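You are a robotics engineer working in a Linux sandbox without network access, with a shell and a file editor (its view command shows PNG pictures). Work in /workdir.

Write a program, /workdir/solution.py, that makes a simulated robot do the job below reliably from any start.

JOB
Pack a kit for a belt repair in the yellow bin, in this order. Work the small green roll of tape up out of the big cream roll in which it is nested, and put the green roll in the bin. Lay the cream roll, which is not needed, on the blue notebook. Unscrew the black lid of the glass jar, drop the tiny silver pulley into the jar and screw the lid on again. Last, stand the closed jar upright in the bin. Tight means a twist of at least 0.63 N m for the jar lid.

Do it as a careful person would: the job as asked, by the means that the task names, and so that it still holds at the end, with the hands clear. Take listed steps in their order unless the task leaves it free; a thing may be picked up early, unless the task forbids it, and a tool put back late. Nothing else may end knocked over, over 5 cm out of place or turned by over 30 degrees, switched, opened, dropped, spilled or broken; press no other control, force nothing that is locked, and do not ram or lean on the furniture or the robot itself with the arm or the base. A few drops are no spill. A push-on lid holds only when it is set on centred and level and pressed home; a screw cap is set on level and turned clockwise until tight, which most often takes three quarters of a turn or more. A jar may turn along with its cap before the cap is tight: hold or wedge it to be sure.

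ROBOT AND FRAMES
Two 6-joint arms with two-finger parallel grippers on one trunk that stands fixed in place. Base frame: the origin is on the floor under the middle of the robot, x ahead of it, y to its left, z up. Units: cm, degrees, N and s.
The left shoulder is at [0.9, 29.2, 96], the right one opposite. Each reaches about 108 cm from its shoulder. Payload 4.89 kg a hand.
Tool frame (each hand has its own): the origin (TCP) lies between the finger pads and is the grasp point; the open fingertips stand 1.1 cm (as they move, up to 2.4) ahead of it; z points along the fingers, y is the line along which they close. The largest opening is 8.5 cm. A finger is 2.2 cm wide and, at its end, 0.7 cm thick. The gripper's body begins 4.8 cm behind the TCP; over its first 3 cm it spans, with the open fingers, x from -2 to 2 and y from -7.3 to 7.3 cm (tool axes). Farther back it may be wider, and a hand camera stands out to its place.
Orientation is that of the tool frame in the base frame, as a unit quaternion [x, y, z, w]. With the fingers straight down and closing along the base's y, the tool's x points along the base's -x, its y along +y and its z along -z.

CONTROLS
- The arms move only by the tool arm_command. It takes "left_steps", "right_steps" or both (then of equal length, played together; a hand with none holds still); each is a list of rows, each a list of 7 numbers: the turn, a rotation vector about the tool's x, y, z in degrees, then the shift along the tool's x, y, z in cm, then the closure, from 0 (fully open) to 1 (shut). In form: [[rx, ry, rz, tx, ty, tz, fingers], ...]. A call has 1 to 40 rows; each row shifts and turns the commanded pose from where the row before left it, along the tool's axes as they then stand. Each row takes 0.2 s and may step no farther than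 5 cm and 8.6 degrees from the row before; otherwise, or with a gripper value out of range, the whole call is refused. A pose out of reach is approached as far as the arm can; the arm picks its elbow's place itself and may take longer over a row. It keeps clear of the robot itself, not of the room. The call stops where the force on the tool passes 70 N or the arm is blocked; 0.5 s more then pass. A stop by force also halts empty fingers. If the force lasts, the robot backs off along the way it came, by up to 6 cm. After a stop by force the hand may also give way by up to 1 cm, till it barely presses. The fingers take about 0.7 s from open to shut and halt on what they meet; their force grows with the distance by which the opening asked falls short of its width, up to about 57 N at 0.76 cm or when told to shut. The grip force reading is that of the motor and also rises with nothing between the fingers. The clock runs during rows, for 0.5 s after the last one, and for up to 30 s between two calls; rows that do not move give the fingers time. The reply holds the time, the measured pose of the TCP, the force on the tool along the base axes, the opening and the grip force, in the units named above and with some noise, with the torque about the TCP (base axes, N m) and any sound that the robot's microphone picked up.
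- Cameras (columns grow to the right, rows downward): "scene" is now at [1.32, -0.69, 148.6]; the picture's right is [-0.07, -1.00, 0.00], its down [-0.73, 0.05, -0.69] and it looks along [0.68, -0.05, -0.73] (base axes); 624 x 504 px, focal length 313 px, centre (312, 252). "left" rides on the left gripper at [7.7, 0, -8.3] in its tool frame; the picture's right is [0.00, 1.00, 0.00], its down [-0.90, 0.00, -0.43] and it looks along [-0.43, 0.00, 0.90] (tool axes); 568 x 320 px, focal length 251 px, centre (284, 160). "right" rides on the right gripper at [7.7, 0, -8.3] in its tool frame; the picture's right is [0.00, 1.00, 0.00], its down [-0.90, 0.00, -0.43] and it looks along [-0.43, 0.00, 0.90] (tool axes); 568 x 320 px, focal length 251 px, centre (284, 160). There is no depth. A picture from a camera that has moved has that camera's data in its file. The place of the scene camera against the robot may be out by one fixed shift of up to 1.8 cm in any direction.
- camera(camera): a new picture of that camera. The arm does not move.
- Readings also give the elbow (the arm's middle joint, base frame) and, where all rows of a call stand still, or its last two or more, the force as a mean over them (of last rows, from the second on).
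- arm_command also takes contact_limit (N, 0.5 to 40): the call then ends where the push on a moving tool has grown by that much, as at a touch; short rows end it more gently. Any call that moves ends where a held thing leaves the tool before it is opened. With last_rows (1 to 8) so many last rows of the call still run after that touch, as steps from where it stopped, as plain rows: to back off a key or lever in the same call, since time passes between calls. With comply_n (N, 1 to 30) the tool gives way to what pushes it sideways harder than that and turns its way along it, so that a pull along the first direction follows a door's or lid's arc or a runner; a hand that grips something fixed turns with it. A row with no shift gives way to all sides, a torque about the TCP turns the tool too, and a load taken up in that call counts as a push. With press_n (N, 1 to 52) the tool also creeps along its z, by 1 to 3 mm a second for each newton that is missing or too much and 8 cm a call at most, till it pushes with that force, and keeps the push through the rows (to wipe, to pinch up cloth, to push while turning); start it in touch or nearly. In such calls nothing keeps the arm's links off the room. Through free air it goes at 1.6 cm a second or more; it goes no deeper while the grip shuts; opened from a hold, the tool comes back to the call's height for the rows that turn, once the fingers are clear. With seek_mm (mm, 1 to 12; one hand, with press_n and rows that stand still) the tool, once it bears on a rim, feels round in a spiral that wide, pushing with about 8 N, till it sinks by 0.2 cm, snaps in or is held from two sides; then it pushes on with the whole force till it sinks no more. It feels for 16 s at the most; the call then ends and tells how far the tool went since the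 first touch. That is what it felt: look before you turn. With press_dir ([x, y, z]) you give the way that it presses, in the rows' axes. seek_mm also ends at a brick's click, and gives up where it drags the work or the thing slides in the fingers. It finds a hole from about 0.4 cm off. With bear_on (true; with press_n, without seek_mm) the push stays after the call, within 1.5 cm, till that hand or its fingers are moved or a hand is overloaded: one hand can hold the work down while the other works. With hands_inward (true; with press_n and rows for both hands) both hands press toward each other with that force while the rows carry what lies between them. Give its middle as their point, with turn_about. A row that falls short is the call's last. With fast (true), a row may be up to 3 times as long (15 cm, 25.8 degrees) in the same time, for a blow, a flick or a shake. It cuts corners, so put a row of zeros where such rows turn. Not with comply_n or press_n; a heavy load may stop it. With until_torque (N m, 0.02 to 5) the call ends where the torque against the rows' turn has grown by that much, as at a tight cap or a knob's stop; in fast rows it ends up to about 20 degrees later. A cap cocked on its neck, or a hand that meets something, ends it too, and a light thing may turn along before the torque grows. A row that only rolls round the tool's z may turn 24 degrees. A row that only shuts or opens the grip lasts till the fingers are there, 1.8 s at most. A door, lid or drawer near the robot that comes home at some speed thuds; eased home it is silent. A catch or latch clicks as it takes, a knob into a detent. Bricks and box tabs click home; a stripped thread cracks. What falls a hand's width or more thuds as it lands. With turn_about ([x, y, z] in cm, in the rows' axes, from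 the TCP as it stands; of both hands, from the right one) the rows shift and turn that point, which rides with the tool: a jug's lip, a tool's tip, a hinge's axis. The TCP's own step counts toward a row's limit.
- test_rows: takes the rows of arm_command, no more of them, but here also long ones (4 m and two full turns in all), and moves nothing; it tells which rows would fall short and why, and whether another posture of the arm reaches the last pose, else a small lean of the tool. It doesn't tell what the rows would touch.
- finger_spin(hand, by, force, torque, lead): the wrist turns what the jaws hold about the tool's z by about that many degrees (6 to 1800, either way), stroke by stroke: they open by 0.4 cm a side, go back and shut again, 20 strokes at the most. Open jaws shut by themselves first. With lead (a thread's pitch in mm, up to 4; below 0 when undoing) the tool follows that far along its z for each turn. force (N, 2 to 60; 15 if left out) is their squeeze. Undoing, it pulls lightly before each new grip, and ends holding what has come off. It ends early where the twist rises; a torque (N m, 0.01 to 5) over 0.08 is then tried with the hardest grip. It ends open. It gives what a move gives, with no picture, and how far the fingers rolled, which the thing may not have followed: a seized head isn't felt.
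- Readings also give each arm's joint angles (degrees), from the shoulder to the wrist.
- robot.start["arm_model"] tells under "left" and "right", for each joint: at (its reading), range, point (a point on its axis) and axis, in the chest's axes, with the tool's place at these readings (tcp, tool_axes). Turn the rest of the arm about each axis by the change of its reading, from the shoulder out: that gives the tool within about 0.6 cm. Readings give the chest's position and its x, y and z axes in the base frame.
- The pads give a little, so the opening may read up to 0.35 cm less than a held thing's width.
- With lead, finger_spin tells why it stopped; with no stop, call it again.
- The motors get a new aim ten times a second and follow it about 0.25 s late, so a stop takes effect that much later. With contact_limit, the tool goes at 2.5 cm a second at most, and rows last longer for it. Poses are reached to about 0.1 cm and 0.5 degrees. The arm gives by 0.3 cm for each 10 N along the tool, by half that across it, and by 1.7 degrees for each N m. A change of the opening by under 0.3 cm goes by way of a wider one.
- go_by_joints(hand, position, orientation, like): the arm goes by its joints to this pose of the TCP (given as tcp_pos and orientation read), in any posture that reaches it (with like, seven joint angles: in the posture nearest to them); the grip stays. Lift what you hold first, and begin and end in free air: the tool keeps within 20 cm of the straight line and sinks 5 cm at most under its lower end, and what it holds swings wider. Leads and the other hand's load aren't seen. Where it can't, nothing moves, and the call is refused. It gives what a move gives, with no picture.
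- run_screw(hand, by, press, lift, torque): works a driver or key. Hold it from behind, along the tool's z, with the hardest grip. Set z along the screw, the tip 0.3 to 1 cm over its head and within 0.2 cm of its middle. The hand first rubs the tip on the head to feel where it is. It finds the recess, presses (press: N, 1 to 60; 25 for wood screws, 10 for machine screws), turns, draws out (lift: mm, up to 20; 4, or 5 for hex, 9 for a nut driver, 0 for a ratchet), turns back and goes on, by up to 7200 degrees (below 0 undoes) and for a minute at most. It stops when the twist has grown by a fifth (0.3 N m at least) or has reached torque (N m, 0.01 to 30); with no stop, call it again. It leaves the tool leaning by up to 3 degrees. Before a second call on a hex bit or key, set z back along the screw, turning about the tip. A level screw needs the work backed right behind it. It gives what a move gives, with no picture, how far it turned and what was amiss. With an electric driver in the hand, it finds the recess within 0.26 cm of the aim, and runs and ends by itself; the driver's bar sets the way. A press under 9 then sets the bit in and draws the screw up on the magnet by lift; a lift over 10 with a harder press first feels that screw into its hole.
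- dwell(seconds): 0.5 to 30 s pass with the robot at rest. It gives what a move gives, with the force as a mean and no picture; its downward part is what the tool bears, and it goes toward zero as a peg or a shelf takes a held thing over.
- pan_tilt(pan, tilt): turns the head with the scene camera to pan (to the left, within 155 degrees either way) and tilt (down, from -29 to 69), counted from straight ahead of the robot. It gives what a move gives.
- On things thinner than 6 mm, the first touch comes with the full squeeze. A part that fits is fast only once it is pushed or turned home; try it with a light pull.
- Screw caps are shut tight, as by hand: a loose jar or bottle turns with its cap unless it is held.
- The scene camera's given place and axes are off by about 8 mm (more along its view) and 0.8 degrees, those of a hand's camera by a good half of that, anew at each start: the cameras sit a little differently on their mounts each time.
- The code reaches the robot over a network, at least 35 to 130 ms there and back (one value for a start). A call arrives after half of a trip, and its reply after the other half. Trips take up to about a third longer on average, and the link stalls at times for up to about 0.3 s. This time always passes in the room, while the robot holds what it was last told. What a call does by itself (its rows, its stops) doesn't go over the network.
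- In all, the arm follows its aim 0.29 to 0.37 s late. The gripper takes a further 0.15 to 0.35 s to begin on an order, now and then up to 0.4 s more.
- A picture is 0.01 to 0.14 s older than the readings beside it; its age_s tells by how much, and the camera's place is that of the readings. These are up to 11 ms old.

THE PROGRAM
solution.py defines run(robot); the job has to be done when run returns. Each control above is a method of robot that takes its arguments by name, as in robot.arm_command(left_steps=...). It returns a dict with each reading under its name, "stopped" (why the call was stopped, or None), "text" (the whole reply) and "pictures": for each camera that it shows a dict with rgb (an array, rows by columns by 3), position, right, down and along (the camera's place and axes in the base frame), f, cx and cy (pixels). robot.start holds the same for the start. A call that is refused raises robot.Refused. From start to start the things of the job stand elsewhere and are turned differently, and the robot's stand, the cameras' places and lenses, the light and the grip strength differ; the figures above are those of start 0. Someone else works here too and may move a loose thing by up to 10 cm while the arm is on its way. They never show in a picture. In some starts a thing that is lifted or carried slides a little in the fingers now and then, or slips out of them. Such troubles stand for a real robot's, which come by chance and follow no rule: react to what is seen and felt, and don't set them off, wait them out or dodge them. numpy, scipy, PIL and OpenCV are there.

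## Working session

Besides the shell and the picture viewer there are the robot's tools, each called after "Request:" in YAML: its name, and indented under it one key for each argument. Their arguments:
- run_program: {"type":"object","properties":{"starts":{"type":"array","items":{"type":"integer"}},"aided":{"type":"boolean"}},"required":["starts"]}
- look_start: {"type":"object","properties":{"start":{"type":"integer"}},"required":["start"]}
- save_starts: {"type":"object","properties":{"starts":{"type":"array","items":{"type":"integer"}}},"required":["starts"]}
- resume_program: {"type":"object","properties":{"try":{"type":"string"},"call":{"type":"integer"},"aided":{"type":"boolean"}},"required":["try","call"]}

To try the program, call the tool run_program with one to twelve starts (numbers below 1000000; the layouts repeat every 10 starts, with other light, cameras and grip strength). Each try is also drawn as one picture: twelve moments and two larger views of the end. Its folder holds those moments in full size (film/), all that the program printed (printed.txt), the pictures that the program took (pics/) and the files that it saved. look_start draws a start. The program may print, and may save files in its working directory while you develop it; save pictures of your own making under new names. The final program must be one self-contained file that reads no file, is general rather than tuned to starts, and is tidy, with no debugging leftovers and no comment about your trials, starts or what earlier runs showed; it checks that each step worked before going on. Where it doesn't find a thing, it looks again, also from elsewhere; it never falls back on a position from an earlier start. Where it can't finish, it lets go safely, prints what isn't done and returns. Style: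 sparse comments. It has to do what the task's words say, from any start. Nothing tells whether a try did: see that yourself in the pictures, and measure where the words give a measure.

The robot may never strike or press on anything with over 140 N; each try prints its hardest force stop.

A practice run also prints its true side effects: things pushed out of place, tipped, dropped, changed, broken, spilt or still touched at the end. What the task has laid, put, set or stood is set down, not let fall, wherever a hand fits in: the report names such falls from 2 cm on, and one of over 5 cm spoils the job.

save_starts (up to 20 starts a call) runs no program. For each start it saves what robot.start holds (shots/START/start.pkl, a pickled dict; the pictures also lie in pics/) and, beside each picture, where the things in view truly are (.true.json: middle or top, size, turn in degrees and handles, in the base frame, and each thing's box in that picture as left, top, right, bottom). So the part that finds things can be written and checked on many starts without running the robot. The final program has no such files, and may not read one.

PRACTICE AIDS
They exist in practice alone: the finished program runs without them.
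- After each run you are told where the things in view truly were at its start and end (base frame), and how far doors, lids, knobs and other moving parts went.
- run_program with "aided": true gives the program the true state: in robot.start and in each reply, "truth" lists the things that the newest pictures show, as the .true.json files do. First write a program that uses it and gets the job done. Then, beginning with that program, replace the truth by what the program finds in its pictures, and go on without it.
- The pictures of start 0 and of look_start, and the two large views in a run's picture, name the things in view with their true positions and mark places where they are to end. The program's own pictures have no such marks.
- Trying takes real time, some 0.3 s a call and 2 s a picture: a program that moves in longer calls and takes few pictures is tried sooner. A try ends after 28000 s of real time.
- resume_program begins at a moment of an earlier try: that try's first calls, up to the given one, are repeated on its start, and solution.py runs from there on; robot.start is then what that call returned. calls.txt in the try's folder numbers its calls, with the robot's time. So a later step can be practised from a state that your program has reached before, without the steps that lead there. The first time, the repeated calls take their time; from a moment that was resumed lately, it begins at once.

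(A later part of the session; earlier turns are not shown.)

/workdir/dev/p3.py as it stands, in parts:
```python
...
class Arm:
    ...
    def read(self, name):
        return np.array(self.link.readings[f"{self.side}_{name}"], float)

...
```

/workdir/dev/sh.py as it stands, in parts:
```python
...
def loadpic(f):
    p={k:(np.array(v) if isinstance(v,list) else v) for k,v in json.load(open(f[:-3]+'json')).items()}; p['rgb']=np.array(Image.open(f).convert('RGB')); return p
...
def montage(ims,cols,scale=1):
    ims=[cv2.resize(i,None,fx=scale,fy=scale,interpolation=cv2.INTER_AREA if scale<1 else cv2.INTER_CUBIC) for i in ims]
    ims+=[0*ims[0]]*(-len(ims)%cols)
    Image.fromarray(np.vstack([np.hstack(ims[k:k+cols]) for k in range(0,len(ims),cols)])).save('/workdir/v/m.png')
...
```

View /workdir/v/m.png

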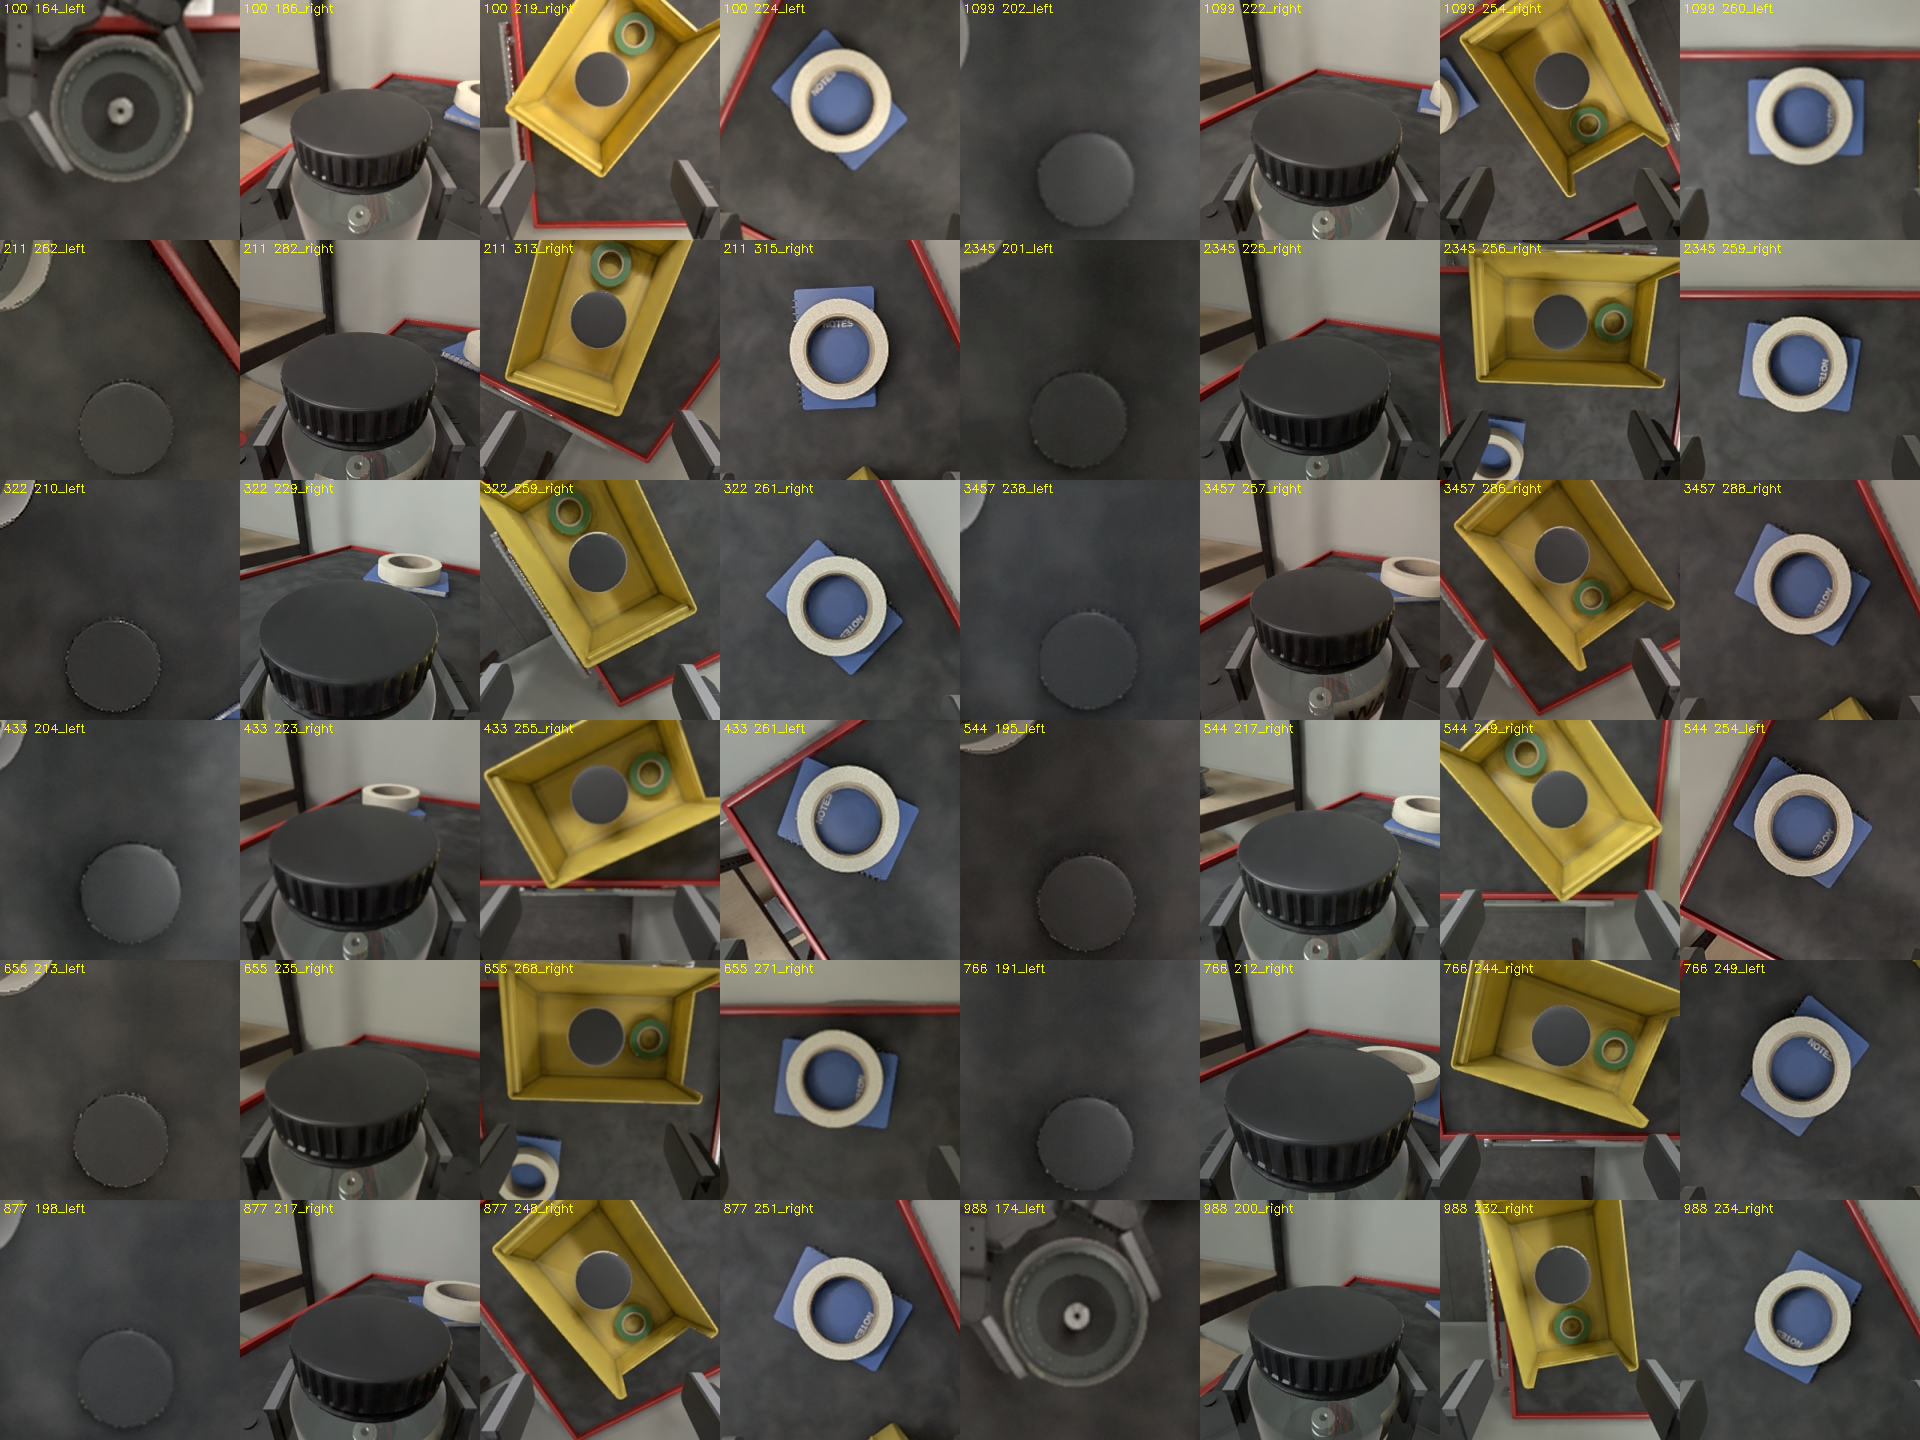

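```bash
cd /workdir; cat dev/chk.py; ls; ls tries 2>/dev/null | tail -20; wc solution.py
```

```text
exec(open('sh.py').read().split('if __name__')[0])
rows=[]
for d in sorted(glob.glob(f'/workdir/runs/{sys.argv[1]}_*'))[int(sys.argv[2]):int(sys.argv[3])]:
    F=sorted(glob.glob(d+'/pics/*.png'))[3:]; P=[loadpic(f) for f in F]
    side=max(k for k,p in enumerate(P) if p['along'][2]>-.6 and p['position'][2]<115)
    high=[k for k,p in enumerate(P[:side]) if abs(p['position'][2]-126)<.8]
    ims=[]
    for k,(w,h) in ((high[-1],(150,150)),(side,(320,320)),(len(P)-2,(300,300)),(len(P)-1,(220,220))):
        v=View(P[k]); 
        c=v.project(point(v.origin,98)) if k!=side else np.array([284,160])
        x0=int(np.clip(c[0]-w/2,0,568-w)); y0=int(np.clip(c[1]-h/2,0,320-h))
        im=cv2.resize((255*(P[k]['rgb'][y0:y0+h,x0:x0+w]/255.)**.75).astype(np.uint8),(240,240),interpolation=cv2.INTER_AREA if w>240 else cv2.INTER_CUBIC)
        cv2.putText(im,d.split('start')[-1]+' '+F[k].split('/')[-1][:-4],(3,12),0,.4,(255,255,0)); ims.append(im)
    rows+=ims
montage(rows,8)
dev
pics
runs
shots
solution.py
start0
v
 1384  7607 65672 solution.py
```

```bash
cd /workdir/dev; cat > /tmp/c2.py <<'EOF'
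exec(open('sh.py').read().split('if __name__')[0])
ims=[]
for s in ('322','766'):
    d=glob.glob(f'/workdir/runs/032_*start{s}')[0]
    F=sorted(glob.glob(d+'/pics/*.png'))[3:]; P=[loadpic(f) for f in F]
    side=max(k for k,p in enumerate(P) if p['along'][2]>-.6 and p['position'][2]<115)
    for k in range(side-7,side+1):
        im=cv2.resize((255*(P[k]['rgb']/255.)**.75).astype(np.uint8),(480,270),interpolation=cv2.INTER_AREA)
        cv2.putText(im,s+' '+F[k].split('/')[-1][:-4],(3,12),0,.4,(255,255,0)); ims.append(im)
montage(ims,4)
EOF
python3 /tmp/c2.py; cat /workdir/runs/032_*start322/printed.txt; cat /workdir/runs/032_*start766/printed.txt
```

```text
The kit is packed.
The kit is packed.
```

View /workdir/v/m.png

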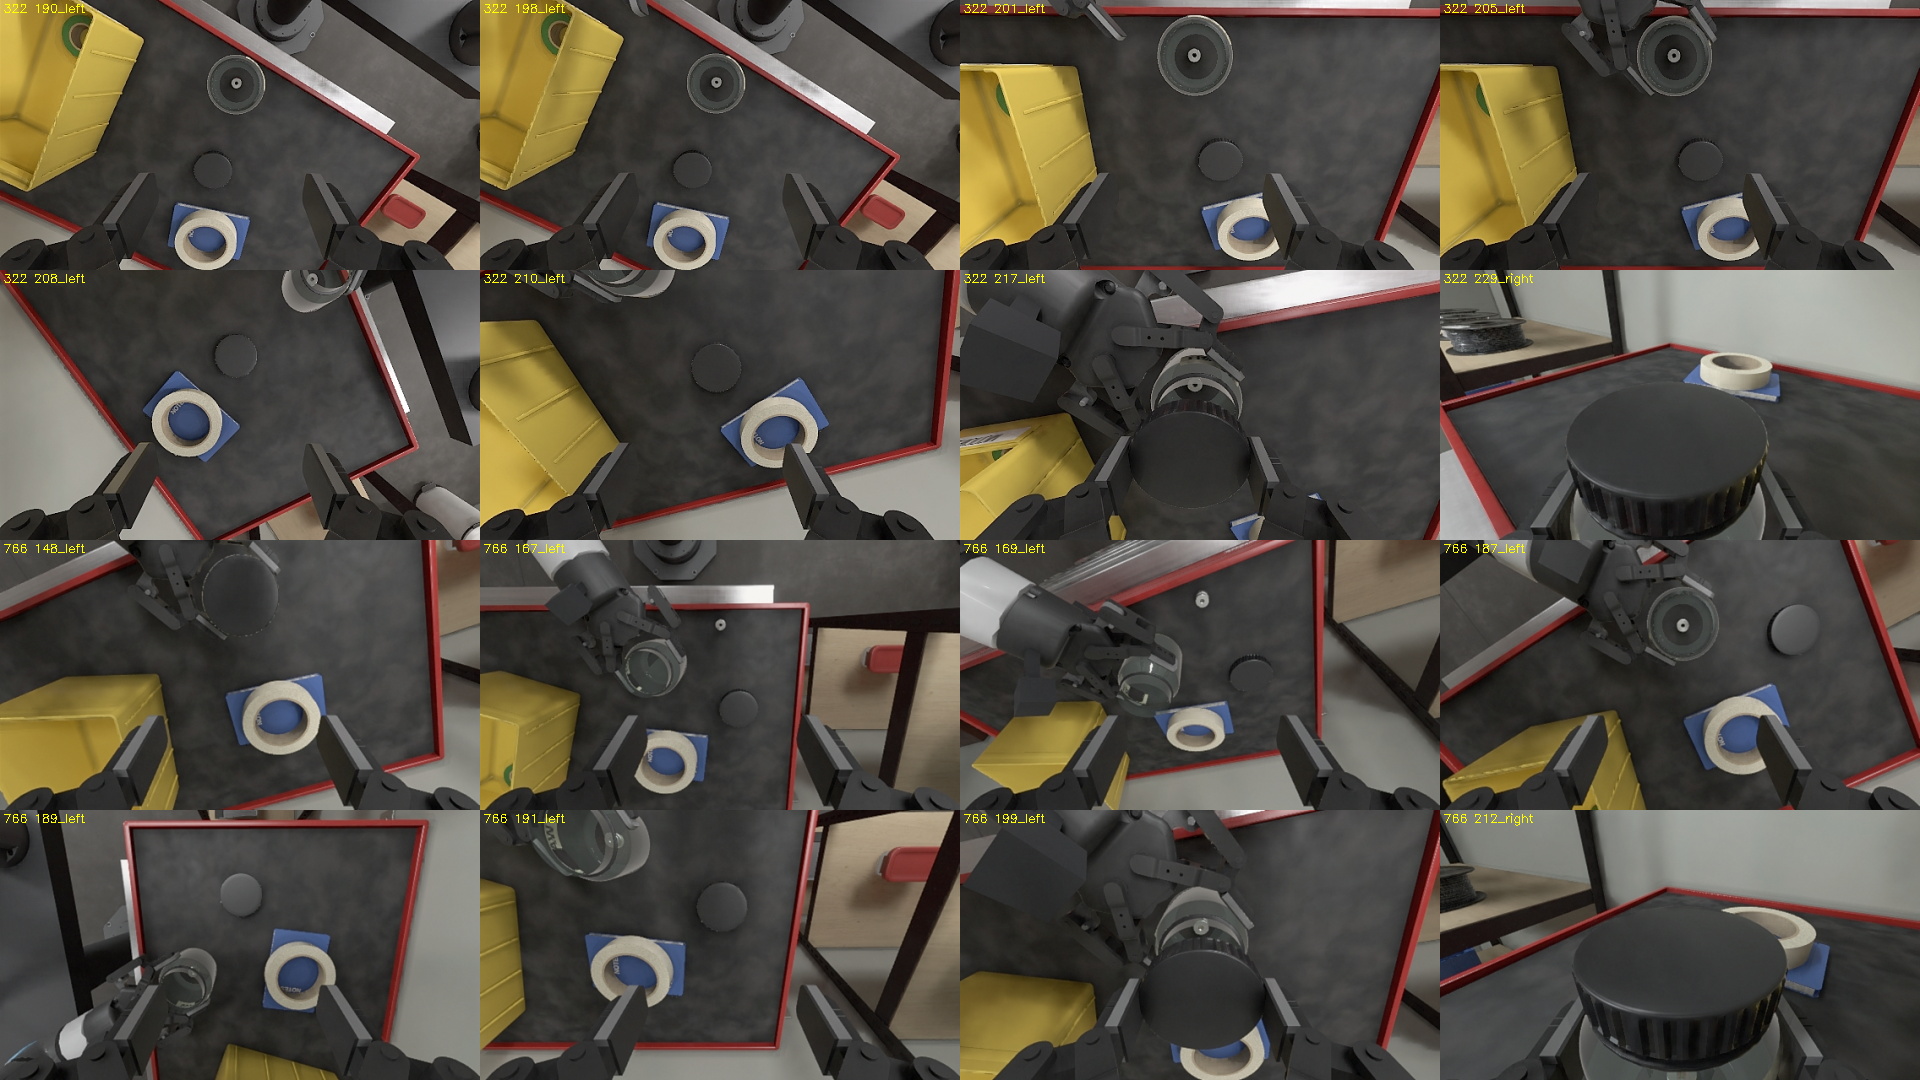

